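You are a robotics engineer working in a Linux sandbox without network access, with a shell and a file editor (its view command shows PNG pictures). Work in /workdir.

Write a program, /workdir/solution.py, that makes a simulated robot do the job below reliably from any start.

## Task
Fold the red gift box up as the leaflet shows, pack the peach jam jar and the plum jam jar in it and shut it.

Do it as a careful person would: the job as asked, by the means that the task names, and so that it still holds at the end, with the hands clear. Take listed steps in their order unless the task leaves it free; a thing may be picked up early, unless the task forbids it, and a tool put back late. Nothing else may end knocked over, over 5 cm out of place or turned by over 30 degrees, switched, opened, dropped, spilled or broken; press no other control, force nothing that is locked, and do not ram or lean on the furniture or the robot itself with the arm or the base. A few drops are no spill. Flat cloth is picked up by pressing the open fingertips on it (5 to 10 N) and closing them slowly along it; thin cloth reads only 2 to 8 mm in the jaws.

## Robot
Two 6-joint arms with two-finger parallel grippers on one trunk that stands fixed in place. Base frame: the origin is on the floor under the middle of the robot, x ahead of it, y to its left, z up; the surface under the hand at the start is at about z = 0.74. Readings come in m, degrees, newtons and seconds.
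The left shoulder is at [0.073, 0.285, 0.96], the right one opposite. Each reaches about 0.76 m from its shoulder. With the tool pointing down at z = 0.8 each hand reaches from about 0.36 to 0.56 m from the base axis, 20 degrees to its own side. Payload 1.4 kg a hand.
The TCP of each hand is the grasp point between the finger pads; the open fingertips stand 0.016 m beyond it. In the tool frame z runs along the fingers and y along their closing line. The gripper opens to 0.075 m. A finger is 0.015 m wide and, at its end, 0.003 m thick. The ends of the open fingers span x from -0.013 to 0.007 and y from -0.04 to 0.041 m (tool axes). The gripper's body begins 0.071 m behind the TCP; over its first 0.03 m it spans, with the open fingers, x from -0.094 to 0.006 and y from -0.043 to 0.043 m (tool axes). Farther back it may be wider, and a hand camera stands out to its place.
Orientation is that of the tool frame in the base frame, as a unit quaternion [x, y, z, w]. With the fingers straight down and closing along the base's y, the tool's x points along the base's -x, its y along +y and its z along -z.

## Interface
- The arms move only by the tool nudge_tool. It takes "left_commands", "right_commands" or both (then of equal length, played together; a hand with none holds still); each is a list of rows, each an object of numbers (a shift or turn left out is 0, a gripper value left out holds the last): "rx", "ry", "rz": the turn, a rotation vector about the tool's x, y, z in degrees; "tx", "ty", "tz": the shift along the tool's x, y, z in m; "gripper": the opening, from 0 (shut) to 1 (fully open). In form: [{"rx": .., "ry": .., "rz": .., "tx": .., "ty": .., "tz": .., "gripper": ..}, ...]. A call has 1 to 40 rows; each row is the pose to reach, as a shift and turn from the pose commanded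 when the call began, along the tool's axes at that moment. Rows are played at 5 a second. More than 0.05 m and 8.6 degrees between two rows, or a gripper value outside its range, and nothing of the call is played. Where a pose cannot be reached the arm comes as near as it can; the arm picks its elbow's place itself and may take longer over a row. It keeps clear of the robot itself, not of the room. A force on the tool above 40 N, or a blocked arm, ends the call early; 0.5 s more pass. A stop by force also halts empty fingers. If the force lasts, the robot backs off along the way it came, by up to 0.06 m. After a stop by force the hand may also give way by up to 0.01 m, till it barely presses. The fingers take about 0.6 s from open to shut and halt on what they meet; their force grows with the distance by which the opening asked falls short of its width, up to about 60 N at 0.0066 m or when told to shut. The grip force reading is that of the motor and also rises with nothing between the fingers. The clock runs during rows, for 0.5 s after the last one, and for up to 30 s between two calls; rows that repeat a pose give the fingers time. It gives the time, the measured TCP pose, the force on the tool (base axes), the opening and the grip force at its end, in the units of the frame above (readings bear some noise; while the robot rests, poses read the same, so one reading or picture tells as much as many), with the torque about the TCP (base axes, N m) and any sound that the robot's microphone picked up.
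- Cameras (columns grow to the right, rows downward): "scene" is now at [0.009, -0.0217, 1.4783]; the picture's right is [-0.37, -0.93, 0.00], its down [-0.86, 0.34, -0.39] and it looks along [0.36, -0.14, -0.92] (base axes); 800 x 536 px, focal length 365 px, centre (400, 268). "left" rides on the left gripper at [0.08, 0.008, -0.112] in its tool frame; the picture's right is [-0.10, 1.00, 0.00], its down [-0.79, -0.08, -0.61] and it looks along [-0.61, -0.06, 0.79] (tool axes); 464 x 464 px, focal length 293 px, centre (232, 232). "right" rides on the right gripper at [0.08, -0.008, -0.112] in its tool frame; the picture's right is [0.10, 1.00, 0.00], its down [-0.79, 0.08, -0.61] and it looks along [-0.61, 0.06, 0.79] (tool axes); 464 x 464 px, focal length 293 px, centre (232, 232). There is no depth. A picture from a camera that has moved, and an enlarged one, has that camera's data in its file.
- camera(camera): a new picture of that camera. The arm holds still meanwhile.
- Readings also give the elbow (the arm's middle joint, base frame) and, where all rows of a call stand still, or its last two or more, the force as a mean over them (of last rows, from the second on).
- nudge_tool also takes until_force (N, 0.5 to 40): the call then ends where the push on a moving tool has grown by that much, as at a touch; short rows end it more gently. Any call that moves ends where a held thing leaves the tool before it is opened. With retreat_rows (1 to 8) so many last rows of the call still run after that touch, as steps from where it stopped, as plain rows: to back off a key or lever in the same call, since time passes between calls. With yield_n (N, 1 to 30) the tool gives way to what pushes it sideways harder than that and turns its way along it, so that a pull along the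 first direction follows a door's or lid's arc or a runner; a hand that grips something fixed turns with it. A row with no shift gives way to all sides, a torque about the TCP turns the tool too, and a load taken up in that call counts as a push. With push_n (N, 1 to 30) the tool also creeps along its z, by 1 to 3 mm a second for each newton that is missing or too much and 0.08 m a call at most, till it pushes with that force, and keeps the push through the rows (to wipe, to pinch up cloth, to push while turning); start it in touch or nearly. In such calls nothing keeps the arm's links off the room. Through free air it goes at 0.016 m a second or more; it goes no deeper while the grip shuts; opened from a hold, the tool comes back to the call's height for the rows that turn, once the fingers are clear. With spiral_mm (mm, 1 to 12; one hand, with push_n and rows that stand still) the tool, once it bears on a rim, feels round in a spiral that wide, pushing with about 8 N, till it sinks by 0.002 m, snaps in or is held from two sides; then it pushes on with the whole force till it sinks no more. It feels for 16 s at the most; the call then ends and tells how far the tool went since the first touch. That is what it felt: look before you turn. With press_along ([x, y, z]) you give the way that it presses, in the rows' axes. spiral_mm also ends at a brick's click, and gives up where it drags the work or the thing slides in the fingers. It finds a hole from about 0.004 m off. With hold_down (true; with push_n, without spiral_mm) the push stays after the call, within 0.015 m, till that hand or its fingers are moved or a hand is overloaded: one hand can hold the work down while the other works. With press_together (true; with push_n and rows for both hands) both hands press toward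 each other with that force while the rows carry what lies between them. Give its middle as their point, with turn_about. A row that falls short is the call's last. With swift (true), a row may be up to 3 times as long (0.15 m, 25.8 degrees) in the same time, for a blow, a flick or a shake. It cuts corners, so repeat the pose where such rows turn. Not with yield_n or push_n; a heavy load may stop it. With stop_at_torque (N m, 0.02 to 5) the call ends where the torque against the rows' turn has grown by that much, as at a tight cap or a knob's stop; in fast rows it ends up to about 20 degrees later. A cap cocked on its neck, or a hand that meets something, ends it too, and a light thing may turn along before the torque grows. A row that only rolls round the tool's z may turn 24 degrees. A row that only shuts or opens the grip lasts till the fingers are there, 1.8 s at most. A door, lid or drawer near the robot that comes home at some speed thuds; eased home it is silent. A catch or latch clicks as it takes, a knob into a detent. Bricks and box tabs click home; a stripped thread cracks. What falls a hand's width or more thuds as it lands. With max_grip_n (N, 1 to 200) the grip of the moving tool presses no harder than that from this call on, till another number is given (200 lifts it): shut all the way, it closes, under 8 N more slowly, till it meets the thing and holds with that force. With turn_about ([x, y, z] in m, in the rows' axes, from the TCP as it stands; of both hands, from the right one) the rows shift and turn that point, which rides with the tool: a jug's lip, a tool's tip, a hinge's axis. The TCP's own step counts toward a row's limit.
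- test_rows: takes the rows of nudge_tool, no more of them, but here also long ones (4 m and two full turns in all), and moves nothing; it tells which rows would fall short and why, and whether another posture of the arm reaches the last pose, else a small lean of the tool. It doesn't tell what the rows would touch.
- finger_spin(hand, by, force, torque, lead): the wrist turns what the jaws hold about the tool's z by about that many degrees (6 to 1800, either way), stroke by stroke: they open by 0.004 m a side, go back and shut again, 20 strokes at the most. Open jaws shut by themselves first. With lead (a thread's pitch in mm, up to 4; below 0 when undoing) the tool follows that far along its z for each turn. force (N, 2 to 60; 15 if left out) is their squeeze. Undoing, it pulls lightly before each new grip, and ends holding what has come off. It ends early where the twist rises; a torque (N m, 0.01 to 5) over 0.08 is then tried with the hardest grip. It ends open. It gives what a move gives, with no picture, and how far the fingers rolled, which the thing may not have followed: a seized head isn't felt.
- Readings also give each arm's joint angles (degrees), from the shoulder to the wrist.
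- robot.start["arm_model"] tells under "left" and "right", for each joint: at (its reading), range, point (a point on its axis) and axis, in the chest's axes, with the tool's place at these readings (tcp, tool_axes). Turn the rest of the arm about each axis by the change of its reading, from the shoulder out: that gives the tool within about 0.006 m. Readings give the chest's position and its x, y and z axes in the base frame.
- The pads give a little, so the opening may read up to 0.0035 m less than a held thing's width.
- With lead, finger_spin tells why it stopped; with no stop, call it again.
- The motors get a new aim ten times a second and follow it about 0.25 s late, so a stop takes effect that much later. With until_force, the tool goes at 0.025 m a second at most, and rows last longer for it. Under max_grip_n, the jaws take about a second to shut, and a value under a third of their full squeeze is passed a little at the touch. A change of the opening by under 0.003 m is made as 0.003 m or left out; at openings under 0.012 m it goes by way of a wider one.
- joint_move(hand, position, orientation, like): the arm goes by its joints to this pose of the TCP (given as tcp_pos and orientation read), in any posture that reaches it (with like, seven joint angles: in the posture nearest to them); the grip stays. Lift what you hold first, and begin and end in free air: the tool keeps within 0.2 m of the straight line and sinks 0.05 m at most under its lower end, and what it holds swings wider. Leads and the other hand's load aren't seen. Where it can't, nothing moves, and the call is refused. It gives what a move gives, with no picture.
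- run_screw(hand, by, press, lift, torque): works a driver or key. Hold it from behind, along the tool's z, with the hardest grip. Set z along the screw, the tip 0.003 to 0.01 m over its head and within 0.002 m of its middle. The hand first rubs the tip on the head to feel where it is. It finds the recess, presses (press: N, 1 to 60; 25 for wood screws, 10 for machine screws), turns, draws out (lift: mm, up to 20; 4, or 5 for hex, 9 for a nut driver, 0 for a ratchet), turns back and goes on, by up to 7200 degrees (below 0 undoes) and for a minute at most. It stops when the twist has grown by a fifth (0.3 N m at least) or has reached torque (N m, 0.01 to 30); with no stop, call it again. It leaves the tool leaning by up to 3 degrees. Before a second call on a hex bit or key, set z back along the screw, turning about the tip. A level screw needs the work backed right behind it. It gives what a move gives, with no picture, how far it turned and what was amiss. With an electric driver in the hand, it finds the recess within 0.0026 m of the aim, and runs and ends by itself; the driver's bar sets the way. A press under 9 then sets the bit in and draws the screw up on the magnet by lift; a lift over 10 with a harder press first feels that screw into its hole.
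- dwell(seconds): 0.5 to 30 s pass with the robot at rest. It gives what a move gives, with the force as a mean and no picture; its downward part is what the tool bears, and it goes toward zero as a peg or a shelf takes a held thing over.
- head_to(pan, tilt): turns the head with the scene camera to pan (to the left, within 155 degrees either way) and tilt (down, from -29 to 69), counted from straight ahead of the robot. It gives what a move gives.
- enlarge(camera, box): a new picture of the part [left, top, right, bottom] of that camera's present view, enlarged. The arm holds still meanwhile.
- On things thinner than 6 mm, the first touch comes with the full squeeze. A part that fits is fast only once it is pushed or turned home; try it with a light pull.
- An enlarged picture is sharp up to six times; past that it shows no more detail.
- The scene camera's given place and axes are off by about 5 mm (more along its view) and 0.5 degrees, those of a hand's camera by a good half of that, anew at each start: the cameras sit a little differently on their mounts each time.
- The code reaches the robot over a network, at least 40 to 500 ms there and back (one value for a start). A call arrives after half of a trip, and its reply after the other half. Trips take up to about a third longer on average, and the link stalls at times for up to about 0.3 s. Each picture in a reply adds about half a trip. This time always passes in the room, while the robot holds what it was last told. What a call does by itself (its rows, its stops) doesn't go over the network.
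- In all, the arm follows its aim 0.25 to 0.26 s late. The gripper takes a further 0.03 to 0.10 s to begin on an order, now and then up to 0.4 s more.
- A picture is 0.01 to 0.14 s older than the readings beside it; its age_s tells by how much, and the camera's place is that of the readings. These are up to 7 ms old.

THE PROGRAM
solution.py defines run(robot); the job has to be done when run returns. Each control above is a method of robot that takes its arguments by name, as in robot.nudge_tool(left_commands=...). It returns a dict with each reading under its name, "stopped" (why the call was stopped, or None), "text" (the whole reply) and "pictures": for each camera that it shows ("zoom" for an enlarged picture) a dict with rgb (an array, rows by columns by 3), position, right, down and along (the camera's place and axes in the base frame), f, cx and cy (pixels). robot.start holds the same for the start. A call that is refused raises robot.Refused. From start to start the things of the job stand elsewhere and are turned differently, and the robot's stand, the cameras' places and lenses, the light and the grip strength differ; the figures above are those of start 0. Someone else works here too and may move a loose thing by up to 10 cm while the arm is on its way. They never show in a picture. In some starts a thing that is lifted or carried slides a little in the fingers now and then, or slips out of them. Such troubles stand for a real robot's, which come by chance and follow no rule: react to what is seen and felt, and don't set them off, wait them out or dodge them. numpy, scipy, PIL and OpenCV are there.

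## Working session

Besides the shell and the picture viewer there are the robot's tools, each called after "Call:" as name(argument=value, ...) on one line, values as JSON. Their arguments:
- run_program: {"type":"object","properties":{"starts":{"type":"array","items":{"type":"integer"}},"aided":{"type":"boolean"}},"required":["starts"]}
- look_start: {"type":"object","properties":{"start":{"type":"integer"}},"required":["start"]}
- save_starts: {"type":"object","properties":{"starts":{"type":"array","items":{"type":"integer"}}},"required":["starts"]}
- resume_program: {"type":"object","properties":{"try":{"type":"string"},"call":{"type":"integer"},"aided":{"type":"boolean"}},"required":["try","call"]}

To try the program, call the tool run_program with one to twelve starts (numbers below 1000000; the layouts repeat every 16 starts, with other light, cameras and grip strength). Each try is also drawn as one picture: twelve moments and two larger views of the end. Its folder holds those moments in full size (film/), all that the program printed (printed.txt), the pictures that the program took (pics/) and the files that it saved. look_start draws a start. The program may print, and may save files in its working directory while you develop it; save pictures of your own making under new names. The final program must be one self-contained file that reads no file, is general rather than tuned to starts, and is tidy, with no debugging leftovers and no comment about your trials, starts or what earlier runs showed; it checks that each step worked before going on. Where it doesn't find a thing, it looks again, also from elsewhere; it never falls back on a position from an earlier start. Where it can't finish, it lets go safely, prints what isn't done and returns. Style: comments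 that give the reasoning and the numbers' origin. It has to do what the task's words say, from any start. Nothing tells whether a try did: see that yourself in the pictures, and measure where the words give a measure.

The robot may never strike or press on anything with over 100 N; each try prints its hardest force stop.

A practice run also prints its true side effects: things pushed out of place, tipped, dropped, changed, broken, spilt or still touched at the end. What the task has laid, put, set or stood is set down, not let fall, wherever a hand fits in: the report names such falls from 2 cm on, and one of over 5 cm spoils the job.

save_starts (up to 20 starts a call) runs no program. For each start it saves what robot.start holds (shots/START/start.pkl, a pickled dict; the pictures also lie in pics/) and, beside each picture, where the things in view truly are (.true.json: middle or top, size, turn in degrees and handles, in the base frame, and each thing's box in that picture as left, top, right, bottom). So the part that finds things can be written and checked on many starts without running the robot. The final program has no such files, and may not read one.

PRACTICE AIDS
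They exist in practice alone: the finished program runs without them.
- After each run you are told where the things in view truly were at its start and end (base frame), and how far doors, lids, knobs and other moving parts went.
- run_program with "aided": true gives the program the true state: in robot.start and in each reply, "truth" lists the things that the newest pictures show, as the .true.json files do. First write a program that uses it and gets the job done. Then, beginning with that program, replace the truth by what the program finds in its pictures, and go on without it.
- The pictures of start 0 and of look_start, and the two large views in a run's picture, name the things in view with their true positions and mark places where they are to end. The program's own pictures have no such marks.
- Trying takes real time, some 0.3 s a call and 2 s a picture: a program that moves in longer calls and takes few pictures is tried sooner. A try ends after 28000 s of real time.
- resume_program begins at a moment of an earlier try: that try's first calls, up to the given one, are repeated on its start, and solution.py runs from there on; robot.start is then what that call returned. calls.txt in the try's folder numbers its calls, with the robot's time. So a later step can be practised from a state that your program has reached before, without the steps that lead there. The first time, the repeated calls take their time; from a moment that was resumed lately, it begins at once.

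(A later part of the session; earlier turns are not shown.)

```bash
cd /workdir; sed -n 330,640p dev/core.py; cat dev/truth.py; cat dev/all.py dev/mk.sh
```

```text
    def __init__(self, name, start):
        self.name, self.shots, self.holding = name, [], None
        self.aim = UNLOADED.but(opening=start[name + '_grip_width'] * 1000)
        self.adopt(ERROR_MEAN)
        self.read(start)
        self.settle()
        (p, R), (axes, eye) = chain(name, self.q)[:2], given_frame(start['pictures'][name])
        self.mount = R.T @ axes, R.T @ (eye - p)

    def adopt(self, errors):
        shoulder = np.array([60, -300 * SIDE[self.name], 960])
        self.errors, self.tilt = errors, spin((*errors[9:11], 0))
        self.shift = errors[6:9] + shoulder - self.tilt @ shoulder

    def place(self, q):
        p, R = chain(self.name, q)[:2]
        return self.tilt @ p + self.shift, self.tilt @ R

    def angles(self, pose):
        return joints(self.name, self.tilt.T @ (pose.p - self.shift), self.tilt.T @ pose.R)

    def balls(self, q, opening):
        middles, radii = shape(self.name, *q, opening)
        return middles @ self.tilt.T + self.shift, radii

    def deflection(self, q, pose):
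        """What the true joint angles have over the read ones, and the joints' load."""
        p, R, points, axes = chain(self.name, q)
        load = np.cross(axes, p + pose.lever - points) @ pose.force / 1000
        return self.errors[:6] + FLEX * (weight_torque(R, points, axes) - load), load

    def true(self, q, pose=UNLOADED):
        return q + self.deflection(q, pose)[0]

    def read(self, reply):
        R = Rotation.from_quat(reply[self.name + '_orientation']).as_matrix()
        self.q = joints(self.name, np.array(reply[self.name + '_tcp_pos']) * 1000 + R[:, 2] * TIP, R)
        self.force = np.array(reply[self.name + '_wrist_force'])
        self.width = reply[self.name + '_grip_width'] * 1000
        self.p, self.R = self.place(self.true(self.q, self.aim))

    @property
    def lag(self):
        """From the fingertips to where they should be."""
        return self.aim.p - self.p

    def settle(self, command=None):
        """Takes note of a command that was not given in rows; after a stop it is the measured pose."""
        self.command = self.q if command is None else command
        self.aim = Pose(*self.place(self.true(self.command)), self.aim.opening)

    def reading(self, picture):
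        """The joint readings at which a picture of the hand camera was taken."""
        axes, eye = given_frame(picture)
        R = axes @ self.mount[0].T
        return joints(self.name, eye - R @ self.mount[1], R)

    def camera(self, q):
        p, R = self.place(self.true(q))
        return R @ self.mount[0] @ spin(self.errors[14:]), p + R @ (self.mount[1] + self.errors[11:14])

    def calibrate(self):
        """Finds the errors with which the hand camera would have seen the blank where it truly lay.

        A shot holds the readings, the blank as seen from the camera, the true blank, and weights.
        """

        def misfit(errors):
            self.adopt(errors)
            parts = [(errors - ERROR_MEAN) / ERROR_SPREAD]
            for q, seen, true, weights in self.shots:
                R, eye = self.camera(q)
                off = weights @ np.r_[eye + R @ seen.t - true.t, rotvec(R @ seen.R @ true.R.T)]
                size = off @ off / 15 + 1e-9   # a shot that fits badly counts for less
                parts.append(off * np.sqrt(np.log1p(size) / size))
            return np.concatenate(parts)

        self.adopt(least_squares(misfit, self.errors, x_scale=ERROR_SPREAD, max_nfev=10, ftol=1e-3).x)
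        self.settle(self.command)

    def solve(self, pose):
        """True and commanded joint angles, and the lag by which the soft joints exert the force."""
        q = self.angles(pose)
        extra, load = self.deflection(q, pose)
        return q, q - extra + load / STIFFNESS, load / STIFFNESS

    def rows(self, poses, step, deg):
        out, before, (p0, R0) = [], self.aim, chain(self.name, self.command)[:2]
        for pose in poses:
            end = self.solve(pose)
            p1, R1 = chain(self.name, end[1])[:2]
            count = int(max(np.linalg.norm(p1 - p0) / step, np.linalg.norm(rotvec(R0.T @ R1)) / deg)) + 1
            for i in range(1, count):
                inner = before.towards(pose, i / count)
                out.append((inner, *self.solve(inner)))
            out.append((pose, *end))
            before, p0, R0 = pose, p1, R1
        return out

    def encode(self, rows):
        p0, R0 = chain(self.name, self.command)[:2]
        out = []
        for pose, _, command, _ in rows:
            p, R = chain(self.name, command)[:2]
            shift = R0.T @ (p - R[:, 2] * TIP - p0 + R0[:, 2] * TIP) / 1000
            values = (*shift, *rotvec(R0.T @ R), np.clip(pose.opening / 75, 0, 1))
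            out.append(dict(zip(('tx', 'ty', 'tz', 'rx', 'ry', 'rz', 'gripper'), map(float, values))))
        return out

    def swing(self, poses):
        """Way points that join the poses by turning the joints evenly."""
        out, q0, w0 = [], self.angles(self.aim), self.aim.opening
        for pose in poses:
            q1, w1 = self.angles(pose), pose.opening
            count = int((np.abs(q1 - q0) / (5, 5, 5, 6, 6, 7)).max()) + 1
            out += [Pose(*self.place(q0 + (q1 - q0) * i / count), w0 if 2 * i < count else w1)
                    for i in range(1, count + 1)]
            q0, w0 = q1, w1
        return out


PARK = {name: Pose((292, -478 * s, 955), turn(Z, -20 * s) @ leaning(-X, -X, 8)) for name, s in SIDE.items()}
JAR_RADIUS, JAR_HEIGHT = 27.0, 42.0


class Bot:
    """Both arms and what is known of the table. Every step is rehearsed before it is played."""

    def __init__(self, robot):
        self.robot, self.reply = robot, robot.start
        self.arms = {name: Arm(name, robot.start) for name in SIDE}
        self.box, self.jars, self.packed, self.room, self.overview = None, {}, {}, None, None
        self.margin = 0        # added to every clearance while the arms are not yet calibrated
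        self.rehearsing = False
        self.clicks = 0
        self.unfit = 0         # how many plans in a row have not fitted
        self.tries, self.failures = Counter(), Counter()

    def first(self, step, options):
        """Plays step(*option) with the first option that passes a quick and a full rehearsal.

        Options that have failed when they were played come last.
        """
        why, mode = 'no option', self.rehearsing
        for i in sorted(range(len(options)), key=lambda i: self.failures[step.__qualname__, i]):
            saved = [dict(vars(a)) for a in self.arms.values()], self.box, self.jars
            for self.rehearsing in [mode] if mode else ['quick', 'full']:
                try:
                    result, why = step(*options[i]), None
                except Unfit as error:
                    why = str(error)
                if mode and not why:
                    return result
                for arm, state in zip(self.arms.values(), saved[0]):
                    vars(arm).update(state)
                self.box, self.jars = saved[1:]
                if why:
                    break
            self.rehearsing = mode
            trace(self, step, options[i], why)
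            if not why:
                try:
                    return step(*options[i])
                except (Failed, Unfit):
                    self.failures[step.__qualname__, i] += 1
                    raise
        raise Unfit(why)

    def check(self, state, moving, box, touch):
        """Raises Unfit if the arms in this state would meet anything."""
        slack = 0 if self.rehearsing else 1
        true = {n: self.arms[n].balls(q, pose.opening) for n, (pose, q, _, _) in state.items()}
        told = {n: shape(n, *command, pose.opening) for n, (pose, _, command, _) in state.items()}
        for n in moving:
            _, _, command, lag = state[n]
            if min((command - LOWEST).min(), (HIGHEST - command).min()) < 4 - 4 * slack:
                raise Unfit('joint limit')
            # The robot keeps commanded poses off its base plate and the hand off the upper arm.
            c, r = told[n][0], told[n][1] + 12 * (np.arange(len(told[n][1])) == HAND - 1)   # the camera has corners
            for x, z, share in ((158, 888, 0.85), (132, 915, 1)):
                gap = np.hypot(np.maximum(c[:-9, 0] - x, 0), np.maximum(c[:-9, 2] - z, 0)) - share * r[:-9]
                if gap.min() < -8 * slack:
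                    raise Unfit('own body')
            if not self.rehearsing:
                continue
            if between((c[:HAND], HAND_RADII), (c[-5:], r[-5:])) < 15:
                raise Unfit('own shoulder')
            # An arm counts as blocked where a joint lags by 12 degrees or the hand by 20.
            if np.abs(lag).max() > 11.4 or np.hypot(lag[1:4].sum(), lag[4]) > 18.3:
                raise Unfit('load')
            c, r = true[n][0][touch:], true[n][1][touch:] + self.margin
            if (c[:, 2] - r).min() < TABLE + 2:
                raise Unfit('table')
            if (c[:, 0] + r - 0.2 * (c[:, 2] - TABLE)).max() > self.room:
                raise Unfit('leaflet')
            if (box.distance(c) - r).min() < (0.5 if touch else 3):
                raise Unfit('box')
            for jar in self.jars.values():
                beside = np.hypot(*(c - jar)[:, :2].T) - JAR_RADIUS
                if (np.hypot(np.maximum(beside, 0), np.maximum(c[:, 2] - jar[2] - JAR_HEIGHT, 0)) - r).min() < 5:
                    raise Unfit('jar')
        if min(between(*true.values()), between(*told.values())) < 8 - 16 * slack:
            raise Unfit('other arm')

    def check_way(self, n, rows):
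        """Raises Unfit if a free hand would graze the card between its rows.

        On its way it keeps 10 mm clear; only near its first and last pose may it be closer.
        """
        arm = self.arms[n]
        way = np.array([arm.balls(q, pose.opening)[0][:HAND] for pose, q, *_ in [(arm.aim, arm.angles(arm.aim)), *rows]])
        c = np.concatenate([way[1:] + (way[:-1] - way[1:]) * f for f in (0, 1 / 3, 2 / 3)])
        ends = np.minimum(*(np.linalg.norm(c - way[i], axis=2) for i in (0, -1)))
        gap = self.box.distance(c.reshape(-1, 3)).reshape(ends.shape) - HAND_RADII
        if (gap < np.minimum(ends / 6 - 2, 10)).any():
            raise Unfit('box')

    def move(self, paths, step=20, deg=6, touch=BLADES, **options):
        """Plays a list of poses for each hand named in paths, in step with each other."""
        if self.rehearsing:
            step, deg = (40, 15) if touch else (25, 12)
        rows = {n: self.arms[n].rows(poses, step, deg) for n, poses in paths.items()}
        count = max(len(r) for r in rows.values())
        rows = {n: r + r[-1:] * (count - len(r)) for n, r in rows.items()}
        state = {n: (a.aim, a.angles(a.aim), a.command, 0) for n, a in self.arms.items()}
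        box = self.box
        for i in range(count):
            for n in rows:
                state[n] = rows[n][i]
                box = state[n][0].box or box
            self.check(state, rows, box, touch)
        for n in rows if self.rehearsing and not touch else ():
            self.check_way(n, rows[n])
        for i in range(0, count, 40):
            part = {n: r[i:i + 40] for n, r in rows.items()}
            orders = {} if self.rehearsing else {n + '_commands': self.arms[n].encode(r) for n, r in part.items()}
            for n, r in part.items():
                arm = self.arms[n]
                arm.aim, arm.command = r[-1][0].but(), r[-1][2]
                arm.p, arm.R, arm.width = arm.aim.p, arm.aim.R, max(arm.aim.opening, CARD)
            if not orders:
                continue
            self.note(self.robot.nudge_tool(**orders, **options))
            stopped, text = self.reply['stopped'], self.reply['text']
            if stopped or 'out of reach' in text:
                for n in SIDE if stopped else part:
                    self.arms[n].settle()
                # Card that was merely between the fingers may leave them; the move then goes on.
                lost = re.search(r'row (\d+) \((\w+) hand\): the held thing left', text)
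                if not lost or self.arms[lost[2]].holding:
                    raise Failed(stopped or 'the arm fell short')
                rest = {n: [row[0] for row in rows.get(n, [])[i + int(lost[1]):]] or [state[n][0]] for n in SIDE}
                self.move(rest, step, deg, touch, **options)
                break
        self.box = box

    def note(self, reply):
        self.reply = reply
        self.clicks += ''.join(re.findall('heard:.*', reply['text'])).count('click')
        for arm in self.arms.values():
            arm.read(reply)
        spy(self, reply)

    def go(self, n, poses, **options):
        self.move({n: poses}, **options)

    def travel(self, n, goal):
        """Takes a free hand through the air, over whatever is in the way."""
        arm, out = self.arms[n], -Y * SIDE[n]
        if self.rehearsing == 'quick':
            arm.aim, arm.command = goal, arm.solve(goal)[1]
            return self.go(n, [goal], touch=NOTHING)
        here = arm.aim.but(force=(0, 0, 0))

        def ways(end):
            return [[], [end.but(Z * 40)], [end.back(40)], [end.but(out * 90 + Z * 35)], [end.but(out * 120 + Z * 10)]]

        routes = [ways(here)[i] + ways(goal)[j] for i, j in sorted(np.ndindex(5, 5), key=max)]
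        routes += [leave + [PARK[n]] + arrive for leave, arrive in zip(ways(here)[1:], ways(goal)[1:])]
        self.first(lambda via: self.go(n, arm.swing([*via, goal]), step=48, deg=8.3, touch=NOTHING),
                   [(via,) for via in routes])

    def parked(self, *names):
        return all(np.linalg.norm(self.arms[n].aim.p - PARK[n].p) < 40 for n in names or SIDE)

    def park(self, *names):
        for n in names or SIDE:
            if not self.parked(n):
                self.travel(n, PARK[n])

    def home(self):
        """Lets the robot itself take both hands from free air to their places of rest."""
        waiting = sorted(SIDE, key=lambda n: self.arms[n].p[1] * SIDE[n]) * 2
        while waiting:
            n = waiting.pop(0)
            q = self.arms[n].solve(PARK[n])[1]
            p, R = chain(n, q)[:2]
            try:
                self.note(self.robot.joint_move(hand=n, position=((p - R[:, 2] * TIP) / 1000).tolist(),
                                                orientation=Rotation.from_matrix(R).as_quat().tolist(),
                                                like=[float(a) for a in (*q[:2], 0, *q[2:])]))
            except self.robot.Refused:
                continue
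            self.arms[n].settle(None if self.reply['stopped'] else q)
            if not self.reply['stopped'] and n in waiting:
                waiting.remove(n)


# ---------------------------------------------------------------- DEV: truth and log
import os, time, pickle, traceback
np.set_printoptions(precision=1, suppress=True, linewidth=200)
LOG=open('log.txt','w'); DRY=False; TRUE={}; ANG={}; FRESH=set(); GAUGE=[np.eye(3),np.zeros(3)]; OVERRIDE=False; CNT=Counter()
def log(*a): print(*a,file=LOG); LOG.flush()
def dump(kind,d):
    CNT[kind]+=1; os.makedirs('data',exist_ok=True); pickle.dump(d,open('data/%s%03d.pkl'%(kind,CNT[kind]),'wb'))
def trace(b,step,option,why):
    if 'travel' in step.__qualname__ or ('shoot' in step.__qualname__ and not DRY): return
    if not why or (DRY and not b.rehearsing): log('   no' if why else 'FIT',step.__qualname__.replace('.<locals>',''),[o if isinstance(o,(str,dict)) else np.round(o[:,2] if np.ndim(o)==2 else o,2).tolist() if isinstance(o,(int,float,tuple,np.ndarray,np.number)) else '.' for o in option],why or '')
def spy(b,r):
    extra=[l for l in r.get('text','').split('\n') if l and not l.startswith(('left_','right_','chest','head','t:','left joints','right joints','stops so far'))]
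    if extra and 'nudge' not in extra[0] and not r.get('pictures'): log('  TEXT',extra)
def absorb(r):
    FRESH.clear()
    for t in r.get('truth',[]):
        k=t['name'].replace('red gift box ',''); TRUE[k]=t
        if 'now' in t:
            k=k.replace('wall top','top').replace(' wall','').replace('lid wing','wing').replace(' flap',''); ANG[k]=t['now']; FRESH.add(k)
def ab(k): return ''.join(w[0] for w in k.split()).upper() if ' ' in k else k
def angles(): return ' '.join('%s=%.0f'%(ab(k),ANG[k]) for k in sorted(FRESH) if abs(ANG[k])>1.6)
def gauged(t): p=GAUGE[0]@(np.array(t['centre'])*1000)+GAUGE[1]; p[2]=TABLE; return p
def true_state():
    t=TRUE['red gift box']; box=Box(GAUGE[0]@turn(Z,t['yaw']),gauged(t)).folded(ANG)
    if 8<t.get('tilt',0)<40 and abs(t['tilt']-box['back'])<6: box=box.folded({'floor':t['tilt']}); box=Box(box.R,box.t-(box.at(0,0,1.5)-box.t)*(1,1,0),box.angles)
    return box
def show(b,n,tag=''):
    if b.rehearsing or DRY: return
    a=b.arms[n]; L=b.box.R.T; tail=''
    if TRUE: t=true_state(); tail='| %s | box %s %d %s'%(angles(),(L@(t.t-b.box.t))[:2].round(0),round(wrap(t.yaw-b.box.yaw)),TRUE['red gift box']['tilt'])
    log(tag,n[0],'t%.0f'%b.reply['t'],'tip',L@(a.p-b.box.t),'err',L@(a.p-a.aim.p),'F',L@a.force,'w%.1f/%.0f'%(a.width,b.reply[n+'_grip_force']),tail)
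def shot(b,n,view,seen,found):
    a=b.arms[n]; log('shot',n[0],'found %d/%d'%(found.sum(),len(found)),'off',(seen.t+seen.R@seen.R.T@(a.p-seen.t)*0+seen.R@b.box.R.T@(a.p-b.box.t)-a.p),rotvec(seen.R@b.box.R.T),'lag',a.q-a.command,'dp',a.p-a.aim.p)
    dump('sag',(n,a.q,a.command))
def jarlog(b,name,place,plain):
    log('jar seen',name,'%.2f'%plain,'vs scene',(place-b.jars[name])[:2],'vs truth',(place-gauged(TRUE[name+' jam jar']))[:2] if TRUE else '')
def trouble(b,where,e):
    if not DRY and where!='retreat': b.robot.enlarge(camera='scene',box=[220,110,580,420]); log('PIC',b.robot.n,angles())
    log('TROUBLE',where,repr(e),'t%.0f'%b.reply['t'],[(f.name,f.lineno) for f in traceback.extract_tb(e.__traceback__) if f.name not in('first','work','go','<lambda>')][-5:])
_track=track
def track(view,box,doubtful):
    got,share=_track(view,box,doubtful); caller=traceback.extract_stack()[-2].name
    est=' '.join('%s=%.0f'%(ab(k),got[k]) for k in PANEL if abs(got[k])>2.5)
    if not TRUE: log('see',caller,'%.2f'%share,got.t[:2],'%.1f'%got.yaw,est); t=None
    else:
        t=true_state(); d={k:got[k]-t[k] for k in FRESH}; worst={ab(k):round(v) for k,v in d.items() if abs(v)>2.5}
        bad=got.apart(t)>5 or (caller=='look' and any(abs(v)>7+5*('ear' in k) for k,v in d.items() if 'top' not in k and 'inner' not in k))
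        log('SEE-BAD' if bad else 'see',caller,CNT['look']+1,'%.2f'%share,(got.t-t.t)[:2],'%.1f'%wrap(got.yaw-t.yaw),worst or '')
        if bad and OVERRIDE: got,share=got.placed(*t.t[:2],t.yaw).folded({k:t[k] for k in [*FRESH,'floor']}),1
    dump('look',dict(pic=dict(LAST[0],rgb=cv2.imencode('.png',LAST[0]['rgb'])[1]),R=view.R,eye=view.eye,free=cv2.imencode('.png',np.uint8(view.free))[1],prior=(box.R,box.t,box.angles),doubtful=doubtful,true=t and (t.R,t.t,t.angles),fresh=set(FRESH),caller=caller))
    return got,share
LAST=[None]
class Counted:
    def __init__(s,robot,n=0): s._r,s.n,s.start=robot,n,robot.start; s.Refused=getattr(robot,'Refused',KeyError); absorb(robot.start)
    def __getattr__(s,k):
        def f(**kw):
            r=getattr(s._r,k)(**kw); s.n+=1; absorb(r or {})
            if r and r.get('pictures'): LAST[0]=list(r['pictures'].values())[-1]
            return r
        return f
def startno(): return int(os.getcwd().split('start')[-1]) if 'start' in os.getcwd() else int(os.environ.get('ST',2))
def checkpoint(b,step):
    tag=step if isinstance(step,str) else step[0].__name__+''.join('_'+a for a in step[1:] if isinstance(a,str)) if step else 'done'
    est=' '.join('%s=%.0f'%(ab(k),b.box[k]) for k in PANEL if abs(b.box[k])>2.5)
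    if DRY: return log('--',tag,b.box.t[:2].round(0),round(b.box.yaw),est)
    def flat(v): return ('Pose',dict(vars(v),box=None)) if isinstance(v,Pose) else ('Box',v.R,v.t,v.angles) if isinstance(v,Box) else v
    d={k:v for k,v in vars(b).items() if k not in('robot','reply','arms','box','overview','tries')}
    arms={n:dict({k:flat(v) for k,v in vars(a).items()},shots=[tuple(map(flat,s)) for s in a.shots]) for n,a in b.arms.items()}
    tries={(k[0].__name__,*k[1:]):v for k,v in b.tries.items()}; o=b.overview
    os.makedirs('ck',exist_ok=True); pickle.dump((d,arms,flat(b.box),tries,(o.R,o.eye),b.robot.n,TRUE,ANG,GAUGE),open(f'ck/{b.robot.n}.pkl','wb'))
    log('==',tag,'call',b.robot.n,'t%.0f'%b.reply['t'],'cpu%.0f'%time.process_time(),b.box.t[:2].round(0),round(b.box.yaw),est,'| jars',{k:(p-gauged(TRUE[k+' jam jar']))[:2].round(0).tolist() for k,p in b.jars.items() if np.linalg.norm(p-gauged(TRUE[k+' jam jar']))>3.5} if TRUE else '',{k:round(v) for k,v in b.packed.items()} or '')
def resume(robot,run,call):
    d,arms,box,tries,frame,n,t,a,g=pickle.load(open(f'/workdir/runs/{run}/ck/{call}.pkl','rb'))
    def un(v): return Pose(**v[1]) if isinstance(v,tuple) and isinstance(v[0],str) and v[0]=='Pose' else Box(*v[1:]) if isinstance(v,tuple) and isinstance(v[0],str) and v[0]=='Box' else v
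    b=Bot.__new__(Bot); b.unfit=0; vars(b).update(d); b.robot,b.reply,b.box=Counted(robot,n),robot.start,un(box); TRUE.update(t); ANG.update(a); GAUGE[:]=g; b.arms={}
    for k,st in arms.items(): b.arms[k]=Arm.__new__(Arm); vars(b.arms[k]).update({x:un(v) for x,v in st.items() if x!='shots'},shots=[tuple(map(un,s)) for s in st['shots']])
    b.tries=Counter({(globals()[k[0]],*k[1:]):v for k,v in tries.items() if k[0] in globals()})
    class F: R,eye=frame
    b.overview=F
    if not DRY: scene_view(b)
    return b
def begin(robot):
    b=Bot(Counted(robot)); b.home(); survey(b)
    if TRUE:
        t=true_state(); GAUGE[0]=b.box.R@t.R.T; GAUGE[1]=b.box.t-GAUGE[0]@t.t
        log('survey',(b.box.t-t.t)[:2],'%.1f'%wrap(b.box.yaw-t.yaw),'room',b.room,'vs',[590,780,720,620,720,760,625,670,750,600,740,710,770,720,690,680][startno()%16])
    return b
def run(robot):
    if DRY: return main(robot)
    try: main(robot)
    except Exception as e:
        log('ERROR',repr(e),[(f.name,f.lineno) for f in traceback.extract_tb(e.__traceback__) if f.name!='first'])
        robot.camera(camera='scene')


def main(robot):
    work(begin(robot))
#!/bin/bash
cd /workdir; cat dev/core.py dev/sight.py dev/truth.py dev/steps.py dev/$1.py > solution.py
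```

```bash
cd /workdir; cat dev/sight.py
```

```text
# ---------------------------------------------------------------- seeing the box
# The box is found by its silhouette first. Then the model's edges are drawn onto the places where
# the picture's red ends, against the wood or against the brown cut edge of the card.

WOOD = np.array([1.22, 1, 0.72])   # the table's red, green and blue under neutral light
RED = 0.25       # (R - G) / (R + G): the wood has 0.10, the card 0.38
NEAREST = 190    # the robot's plate hides the table up to this x
CELL = 4.0       # of the top view
PLAN = np.dstack([*np.mgrid[0:960:CELL, -680:680:CELL], np.full((240, 340), TABLE + CARD)])
CARRIES = np.eye(len(PANELS), dtype=bool)
for _i in range(1, len(PANELS)):
    CARRIES[:, _i] |= CARRIES[:, PARENT[_i]]


def ratio(a, b):
    return (a - b) / (a + b + 12)


def beyond(uv):
    """How far points, given for each panel, lie outside its outline."""
    return (uv @ SIDES[..., :2].transpose(0, 2, 1) - SIDES[:, None, :, 2]).max(2)


FOLD, CUT, PRINT = range(3)


def edge_samples():
    """Points along the outlines, the tabs' slots and the frame that is printed on the lid.

    Each has its panel, its place, its direction, the direction away from the red, and its kind.
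    """

    def rectangle(u0, u1, v0, v1):
        return np.array([(u0, v0), (u1, v0), (u1, v1), (u0, v1)], float)

    lines = [(i, outline, 1, CUT) for i, outline in enumerate(OUTLINE)]
    lines += [(0, rectangle(84.2, 88.6, 18, 41) * (s, k), -1, CUT) for s in (1, -1) for k in (1, -1)]
    lines += [(PANEL['lid'], rectangle(-71.3 - w, 71.3 + w, 135.2 - w, 223.8 + w), -w, PRINT) for w in (1, -1)]
    rows = []
    for i, outline, sign, kind in lines:
        joined = [j for j in range(len(PANELS)) if PARENT[i] == j or PARENT[j] == i]
        for a, b, side in zip(outline, np.roll(outline, -1, 0), sides_of(outline)):
            count = int(np.linalg.norm(b - a) / 5)
            for p in a + (b - a) * (np.arange(count)[:, None] + 0.5) / count:
                fold = beyond(p[None, None] + side[:2] * sign * 0.8)[joined].min() <= 0
                if PANELS[i][0] != 'front' or abs(p[0]) > 13:   # not at the thumb notch
                    rows.append((i, *p, CARD / 2, *unit(b - a), 0, *side[:2] * sign, 0, FOLD if fold else kind))
    rows = np.array(rows)
    return rows[:, 0].astype(int), rows[:, 1:4], rows[:, 4:7], rows[:, 7:10], rows[:, 10]


EDGE_PANEL, EDGE_POINT, EDGE_ALONG, EDGE_OUT, EDGE_KIND = edge_samples()


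class View:
    """A picture, its camera's axes and place, and the part that the arms' balls leave free."""

    def __init__(self, picture, R, eye, balls=()):
        self.R, self.eye = R, eye
        self.f, self.middle = picture['f'], np.array([picture['cx'], picture['cy']]) - 0.5
        self.rgb = cv2.GaussianBlur(np.array(picture['rgb'], np.float32), (0, 0), 0.7)
        self.free = np.pad(np.ones(np.subtract(self.rgb.shape[:2], 6), np.float32), 3)
        for middles, radii in balls:
            for px, z, c, radius in zip(*self.project(middles), middles, radii + 9):
                if z > radius and np.abs(px).max() < 9999:
                    size = self.f * radius * np.linalg.norm(c - eye) / z ** 2
                    cv2.circle(self.free, (int(px[0]), int(px[1])), int(size), 0, -1)
        # The camera's colour cast is taken out by giving the table its usual colour.
        colours, seen = self.plan(self.rgb)
        r, g, b = colours[seen & (PLAN[..., 0] < 580) & (np.abs(PLAN[..., 1]) < 500)].T
        wood = (ratio(r, g) < 0.2) & (ratio(r, b) > 0.08) & (g > 70)
        if wood.sum() > 100:
            self.rgb *= np.float32(WOOD / np.median(np.c_[r, g, b][wood] / g[wood, None], 0))
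        self.red = ratio(self.rgb[..., 0], self.rgb[..., 1])

    def project(self, points):
        q = (points - self.eye) @ self.R
        return q[..., :2] / np.maximum(q[..., 2:], 1e-3) * self.f + self.middle, q[..., 2]

    def ray(self, px):
        return np.concatenate([(px - self.middle) / self.f, np.ones((*px.shape[:-1], 1))], -1) @ self.R.T

    def sample(self, image, px):
        px = np.clip(px, -9, 9999).astype(np.float32)
        return cv2.remap(image, px[..., 0], px[..., 1], cv2.INTER_LINEAR) if px.size else px[..., 0]

    def reach(self, box, points):
        """The share of the way to each point after which the line of sight meets the box."""
        R, t = box.frames()
        eye, ray = (self.eye - t[:, None]) @ R, (points - self.eye) @ R
        share = (CARD * (eye[..., 2] > CARD / 2) - eye[..., 2]) / (ray[..., 2] + 1e-9)
        inside = beyond(eye[..., :2] + share[..., None] * ray[..., :2]) < 0
        return np.where(inside & (share > 0), share, np.inf).min(0)

    def edges(self, box):
        """The places where the red should end: panel, point, pixel, direction away from the red, depth.

        A cut edge that faces the camera is a brown stripe, which has such a place on either side.
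        """
        R, t = (a[EDGE_PANEL] for a in box.frames())
        p, along, out = ((R @ a[..., None])[..., 0] for a in (EDGE_POINT, EDGE_ALONG, EDGE_OUT))
        sight = self.eye - p - t
        sight /= np.linalg.norm(sight, axis=1)[:, None]
        facing = (sight * R[..., 2]).sum(1)
        near = R[..., 2] * np.sign(facing)[:, None] * CARD / 2
        p = p + t + near
        px, z = self.project(p)
        stripe = (EDGE_KIND == CUT) & ((sight * out).sum(1) * CARD * self.f > 1.2 * z)
        painted = (EDGE_KIND == PRINT) & (facing < -0.3)
        n = (self.project(p + along)[0] - px)[:, ::-1] * (1, -1)
        away = self.project(p + out - near * stripe[:, None])[0] - px
        n *= (np.sign((away * n).sum(1)) / (np.linalg.norm(n, axis=1) + 1e-9))[:, None]
        ok = (z > 40) & (p[:, 0] > NEAREST) & (self.sample(self.free, px[None])[0] > 0.9)
        ok &= stripe | painted | (EDGE_KIND != PRINT) & (np.abs(facing) > 0.1)
        ok[ok] = self.reach(box, (p - out)[ok]) > 1 - 2 / z[ok]
        outline = ok & ~stripe & ~painted
        ok[outline] = ~self.covered(box, (px + n * 3)[outline])
        twice = ok & stripe
        panel, p = np.r_[EDGE_PANEL[ok], EDGE_PANEL[twice]], np.r_[p[ok], (p - 2 * near)[twice]]
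        n, (px, z) = np.r_[n[ok], -n[twice]], self.project(p)
        ok = np.r_[stripe[ok], stripe[twice]]
        ok[ok] = ~self.covered(box, (px - n * 2)[ok])
        return panel[~ok], p[~ok], px[~ok], n[~ok], z[~ok]

    def covered(self, box, px):
        return np.isfinite(self.reach(box, self.eye + self.ray(px)))

    def offsets(self, px, n, reach):
        """How far along each direction the red ends, at the nearest such place; nan where it doesn't."""
        k = np.arange(-reach - 2, reach + 3)
        line, aside = px[:, None] + n[:, None] * k[:, None], n[:, None, ::-1] * (2, -2)
        red = sum(self.sample(self.red, line + aside * i) for i in (-1, 0, 1)) / 3
        drop = red[:, :-2] - red[:, 2:]
        before, peak, after = drop[:, :-2], drop[:, 1:-1], drop[:, 2:]
        found = (peak >= before) & (peak > after) & (peak > 0.05) & (red[:, :-4] > RED)
        place = k[2:-2] + np.clip((before - after) / np.minimum(before - 2 * peak + after, -1e-6), -1, 1) / 2
        place = np.where(found, place + 0.25, np.inf)   # the brighter wood eats into the red
        best = np.take_along_axis(place, np.abs(place).argmin(1)[:, None], 1)[:, 0]
        return np.where(np.isfinite(best), best, np.nan)

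    def plan(self, image):
        """An image of this view laid onto the table, and where that is seen at a steep angle."""
        px, z = self.project(PLAN)
        steep = np.linalg.norm(PLAN - self.eye, axis=2) < 2.6 * (self.eye[2] - TABLE)
        return self.sample(image, px), (self.sample(self.free, px) > 0.9) & (z > 40) & steep & (PLAN[..., 0] > NEAREST)

    def silhouette(self, box, corner, shape):
        """The box as it shows in a top view of this size, whose first cell lies at corner."""
        image = np.zeros(shape, np.float32)
        corners = box.corners()
        shadow = self.eye + (corners - self.eye) * ((TABLE - self.eye[2]) / (corners[:, 2:] - self.eye[2]))
        cells = np.round((shadow - corner)[:, 1::-1] / CELL * 16).astype(np.int32)
        for part in np.split(cells, np.cumsum([len(o) for o in OUTLINE])[:-1]):
            cv2.fillConvexPoly(image, part, 1, shift=4)
        return image

    @cached_property
    def evidence(self):
        """The top view's cells: 1 where they show red, -1 where not, 0 where they are hidden."""
        red, seen = self.plan(self.red)
        return (np.clip((red - RED) / 0.08, -1, 1) * seen).astype(np.float32)

    def score(self, box):
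        """How well a box explains the picture, by its edges and by its silhouette."""
        _, _, px, n, _ = self.edges(box)
        edges = np.nan_to_num(1 - np.abs(self.offsets(px, n, 4)) / 2.5, nan=-1).sum()
        return edges + 0.2 * (self.silhouette(box, PLAN[0, 0], PLAN.shape[:2]) * self.evidence).sum()

    def sweep(self, box, name, angles):
        """The box with the best of these angles at one crease; of equally good ones the nearest."""
        return max((box.folded({name: a}) for a in angles),
                   key=lambda trial: self.score(trial) - 0.1 * abs(trial[name] - box[name]))

    def search(self, box, far, yaws):
        """The box shifted by up to far and turned so that its silhouette covers the most red."""
        best = -np.inf, box
        for yaw in yaws:
            trial = box.placed(*box.t[:2], box.yaw + yaw)
            score = cv2.filter2D(self.evidence, -1, self.silhouette(trial, box.t - 90 * CELL, (181, 181)),
                                 borderType=cv2.BORDER_CONSTANT)
            away = np.linalg.norm((PLAN - box.t)[..., :2], axis=2) / far
            score = np.where(away < 1, score - 30 * (away ** 2 + (yaw / max(yaws)) ** 2), -np.inf)
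            if score.max() > best[0]:
                best = score.max(), trial.placed(*PLAN.reshape(-1, 3)[score.argmax(), :2], trial.yaw)
        return best[1]


def fit(view, prior, sigma, reaches=(12, 8, 5, 3, 2, 2)):
    """The box that suits the view's edges best, its covariance, and which of its edges were found.

    sigma is how far it may lie from the prior: shift, turn and crease angles.
    """
    box, x, stiff = prior, np.zeros(len(sigma)), np.diag(1 / np.square(sigma))
    for reach in reaches:
        R, t = box.frames()
        axes, hinges = (R @ AXIS[..., None])[..., 0], (R @ HINGE[..., None])[..., 0] + t
        panel, p, px, n, z = view.edges(box)
        d = view.offsets(px, n, reach)
        pull = (np.c_[n * view.f, ((view.middle - px) * n).sum(1)] / z[:, None]) @ view.R.T
        bend = (np.cross(p[:, None] - hinges, pull[:, None]) * axes).sum(2) * CARRIES[:, panel].T
        J = np.c_[pull, np.radians(np.cross(p - box.t, pull)), np.radians(bend[:, 1:])]
        noise = max(0.8, reach / 3)
        weight = np.nan_to_num(1 / (noise ** 2 + d ** 2) / (1 + (d / noise / 3) ** 2)) / 4
        covariance = np.linalg.inv(stiff + J.T @ (J * weight[:, None]))
        x = x + covariance @ (J.T @ (weight * np.nan_to_num(d)) - stiff @ x)
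        box = Box(spin(x[3:6]) @ prior.R, prior.t + x[:3], prior.angles + np.r_[0, x[6:]])
    return box, covariance, np.abs(d) < 1.5


def spread(shift, rise, tilt, yaw, crease):
    return np.r_[shift, shift, rise, tilt, tilt, yaw, np.full(len(PANELS) - 1, crease)]


def track(view, box, doubtful):
    """The box as a view shows it, starting from what was expected, and the share of its edges found.

    The doubtful creases may have any angle; the others are near the expected ones.
    """
    lying = spread(8, 0.2, 0.2, 3, 3)
    guesses = [box]
    if 'floor' in doubtful:   # with the back wall up by less than 35 degrees the lid outweighs the floor
        guesses += [box.folded({'floor': a * (a < 35), 'back': a}) for a in range(0, 49, 6)]
    box = max((fit(view, view.search(guess, 130, range(-30, 31, 3)), lying)[0] for guess in guesses), key=view.score)
    if 'lid' in doubtful:   # the tuck rides on the lid, so either one can hide a wrong angle of the other
        box = max((view.sweep(box.folded({'tuck': a}), 'lid', range(-5, 96, 4)) for a in (0, 55, 90)), key=view.score)
    for name in doubtful:
        if name != 'floor':
            box = view.sweep(box, name, np.arange(-50 if 'ear' in name else -5, 106, 2.5))
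    box, _, found = fit(view, box, lying, (8, 5, 3, 2, 2))
    return box.placed(*box.t[:2], box.yaw), found.sum() / (len(found) + 10)


def spot_jar(view, name, around, far):
    """Where a jar stands, within far of a place, and how plainly it shows, from 0 to 1.

    Each lid has a round label, 41 mm wide, orange or purple, inside a gold rim. The jar's side has
    much the same colour, but only on the near side of the lid.
    """
    cell = 1 + far // 150
    k = np.arange(-far - 50, far + 51, cell)
    grid = np.dstack([*np.meshgrid(k, k, indexing='ij'), np.full((len(k), len(k)), JAR_HEIGHT)]) + around
    px, z = view.project(grid)
    r, g, b = view.sample(view.rgb, px).transpose(2, 0, 1)
    red, yellow = ratio(r, g), ratio(g, b)
    if name == 'peach':
        label = np.minimum((red - 0.13) / 0.08, (yellow - 0.16) / 0.12)
    else:
        label = np.minimum(red / 0.1, -yellow / 0.12)
    label = np.float32(np.clip(label, 0, 1) * (view.sample(view.free, px) > 0.9) * (z > 40))
    offset = np.mgrid[-(48 // cell):48 // cell + 1, -(48 // cell):48 // cell + 1] * cell
    radius, best = np.hypot(*offset), around
    for _ in range(2):
        behind = np.tensordot(level(best - view.eye)[:2], offset, 1) > radius / 2
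        disc, rim = radius < 20.5, (radius > 21.5) & (radius < np.where(behind, 44, 26))
        score = cv2.filter2D(label, -1, disc / disc.sum() - rim / rim.sum(), borderType=cv2.BORDER_CONSTANT)
        best = grid.reshape(-1, 3)[score.argmax()] - Z * JAR_HEIGHT
    return best, score.max()


def leaflet_x(view):
    """The least x of the leaflet. Wood, card and jars are warm in colour; the leaflet is not."""
    warm, seen = view.plan(ratio(view.rgb[..., 0], view.rgb[..., 2]))
    x, y = PLAN[..., 0], np.abs(PLAN[..., 1])
    wood = np.median(warm[seen & (np.abs(x - 420) < 120) & (y < 480) & (view.evidence < 0)])
    pale = cv2.morphologyEx(np.uint8(seen & (warm < 0.62 * wood)), cv2.MORPH_OPEN, np.ones((3, 22)))
    return x[(pale > 0) & (x > 450) & (y < 380)].min(initial=800)


# ---------------------------------------------------------------- looking

def masks(b):
    return [arm.balls(arm.true(arm.q, arm.aim), arm.width) for arm in b.arms.values()]


def scene_view(b):
    picture = b.robot.camera(camera='scene')['pictures']['scene']
    frame = (b.overview.R, b.overview.eye) if b.overview else given_frame(picture)
    b.overview = View(picture, *frame, masks(b))
    return b.overview


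def close_up(b, box):
    """An enlarged picture of the box and a hand's width around it."""
    px = b.overview.project(box.corners())[0]
    size = b.overview.red.shape[::-1]
    corners = np.clip([px.min(0) - 18, px.max(0) + 18], 0, size).astype(int)
    picture = b.robot.enlarge(camera='scene', box=corners.ravel().tolist())['pictures']['zoom']
    return View(picture, b.overview.R, b.overview.eye, masks(b))


def hand_view(b, n):
    """A picture of a hand's camera, and the joint readings that go with it."""
    picture = b.robot.camera(camera=n)['pictures'][n]
    q = b.arms[n].reading(picture)
    return View(picture, *b.arms[n].camera(q), masks(b)), q


def loose_panels(box):
    """The panels that can still move; the side walls lock the floor, the other walls and the ears."""
    if min(box[side + ' outer'] for side in SIDE) > 80:
        return ['lid', 'tuck', 'left wing', 'right wing', 'left outer', 'right outer']
    return list(PANEL)


def look(b, *doubtful):
    """Measures the box. If it fits the picture badly, every crease is doubted and it is sought anew."""
    if b.rehearsing:
        return
    for attempt in range(3):
        expected = b.box
        b.box, share = track(close_up(b, b.box), b.box, doubtful)
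        if share < 0.3:
            b.box = scene_view(b).search(expected, 600, range(-180, 180, 6))
        if share < 0.55:
            doubtful = loose_panels(expected)
        elif b.box.apart(expected) < 30:
            return


def confirm(b):
    """Makes sure, just before the first touch, that nobody has moved the box meanwhile."""
    if not b.rehearsing:
        planned = b.box
        seen, share = track(close_up(b, planned), planned, ())
        if seen.apart(planned) > 7 and share > 0.4:
            b.box = seen
            raise Moved('the box has been moved')


def find_jars(b, names):
    """Looks for the jars from above; one that doesn't show there, with both hand cameras too."""
    views = [scene_view(b)]
    for name in names:
        for attempt in range(3):
            if attempt == len(views):
                views.append(hand_view(b, list(SIDE)[attempt - 1])[0])
            place, plain = spot_jar(views[attempt], name, np.array([400, 0, TABLE]), 560)
            if plain > 0.22:
                b.jars = {**b.jars, name: place}
                break
        else:
            raise Failed('the %s jar is not to be seen' % name)


def survey(b):
    """Finds the flat blank, and corrects the scene camera's place so that it lies level on the table."""
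    for tilt in (60, 52, 67):
        b.robot.head_to(pan=0, tilt=tilt)
        b.overview = None
        rough = scene_view(b).search(Box(np.eye(3), (400, 0, TABLE)), 400, range(-180, 180, 6))
        seen, _, found = fit(close_up(b, rough), rough, spread(15, 8, 0.7, 4, 0.01), (20, 12, 8, 5, 3, 2, 2))
        if found.sum() > 120 and found.mean() > 0.6:
            break
    else:
        raise Failed('the blank is not to be seen')
    b.box = seen.placed(*seen.t[:2], seen.yaw)
    view, righting = b.overview, b.box.R @ seen.R.T
    view.R, view.eye = righting @ view.R, b.box.t + righting @ (view.eye - seen.t)
    b.room = leaflet_x(scene_view(b))


# Heading, pitch and lean of the right hand for the pictures by which an arm is calibrated.
POSTURES = ((0, 0, 0), (0, 35, 0), (45, 20, -25), (95, 0, 25), (100, 25, 0), (0, 20, 30),
            (-45, 30, 20), (-90, 30, 0), (-100, 0, -25), (0, 40, -25))


def calibrate(b, postures, margin):
    """Measures each arm's errors: its camera looks at the blank, whose place is known, from all sides."""

    def worth(arm, pose):
        """How much of the blank the camera would have near by, in the part that the hand leaves free."""
        x, y, z = ((b.box.corners() - pose.p - pose.R @ arm.mount[1]) @ pose.R @ arm.mount[0]).T
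        return (1 / z[(np.abs(x) < 0.75 * z) & (y > -0.75 * z) & (y < 0.25 * z)]).sum()

    def shoot(n, pose):
        arm = b.arms[n]
        b.travel(n, pose)
        if b.rehearsing:
            return
        view, q = hand_view(b, n)
        seen, covariance, found = fit(view, view.search(b.box, 70, range(-9, 10, 3)), spread(20, 15, 4, 4, 0.01),
                                      (25, 18, 12, 8, 5, 3, 2, 2))
        if found.sum() > 55 and found.mean() > 0.5:
            # The arm model itself is good to 0.3 mm and 0.07 degrees at the fingertips.
            lever = np.eye(6)
            lever[:3, 3:] = np.radians(np.cross(np.eye(3), b.box.t - pose.p)).T
            covariance = covariance[:6, :6] + lever @ np.diag([0.3 ** 2] * 3 + [0.07 ** 2] * 3) @ lever.T
            arm.shots.append((q, Box(view.R.T @ seen.R, view.R.T @ (seen.t - view.eye)), b.box,
                              np.linalg.inv(np.linalg.cholesky(covariance))))
            arm.calibrate()
        shot(b, n, view, seen, found)

    for n, s in SIDE.items():
        arm = b.arms[n]
        before, kept = b.box, len(arm.shots)
        if kept > min(len(a.shots) for a in b.arms.values()) + 5:
            continue
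        for heading, pitch, lean in postures:
            camera = turn(Z, heading * s) @ -X
            R = turn(camera, lean * s) @ leaning(camera, camera, pitch)
            poses = [Pose((x, y * s, TABLE + z), R) for x in range(240, 481, 60) for y in range(-260, 141, 80)
                     for z in (75, 130)]
            b.margin = margin
            try:
                b.first(shoot, [(n, pose) for pose in sorted(poses, key=lambda pose: -worth(arm, pose))[:40]])
            except (Unfit, Failed):
                continue
            finally:
                b.margin = 0
        b.park(n)
        look(b)
        if b.box.apart(before) > 3:
            del arm.shots[kept:]
            arm.calibrate()
            raise Moved('the blank has been moved')
```

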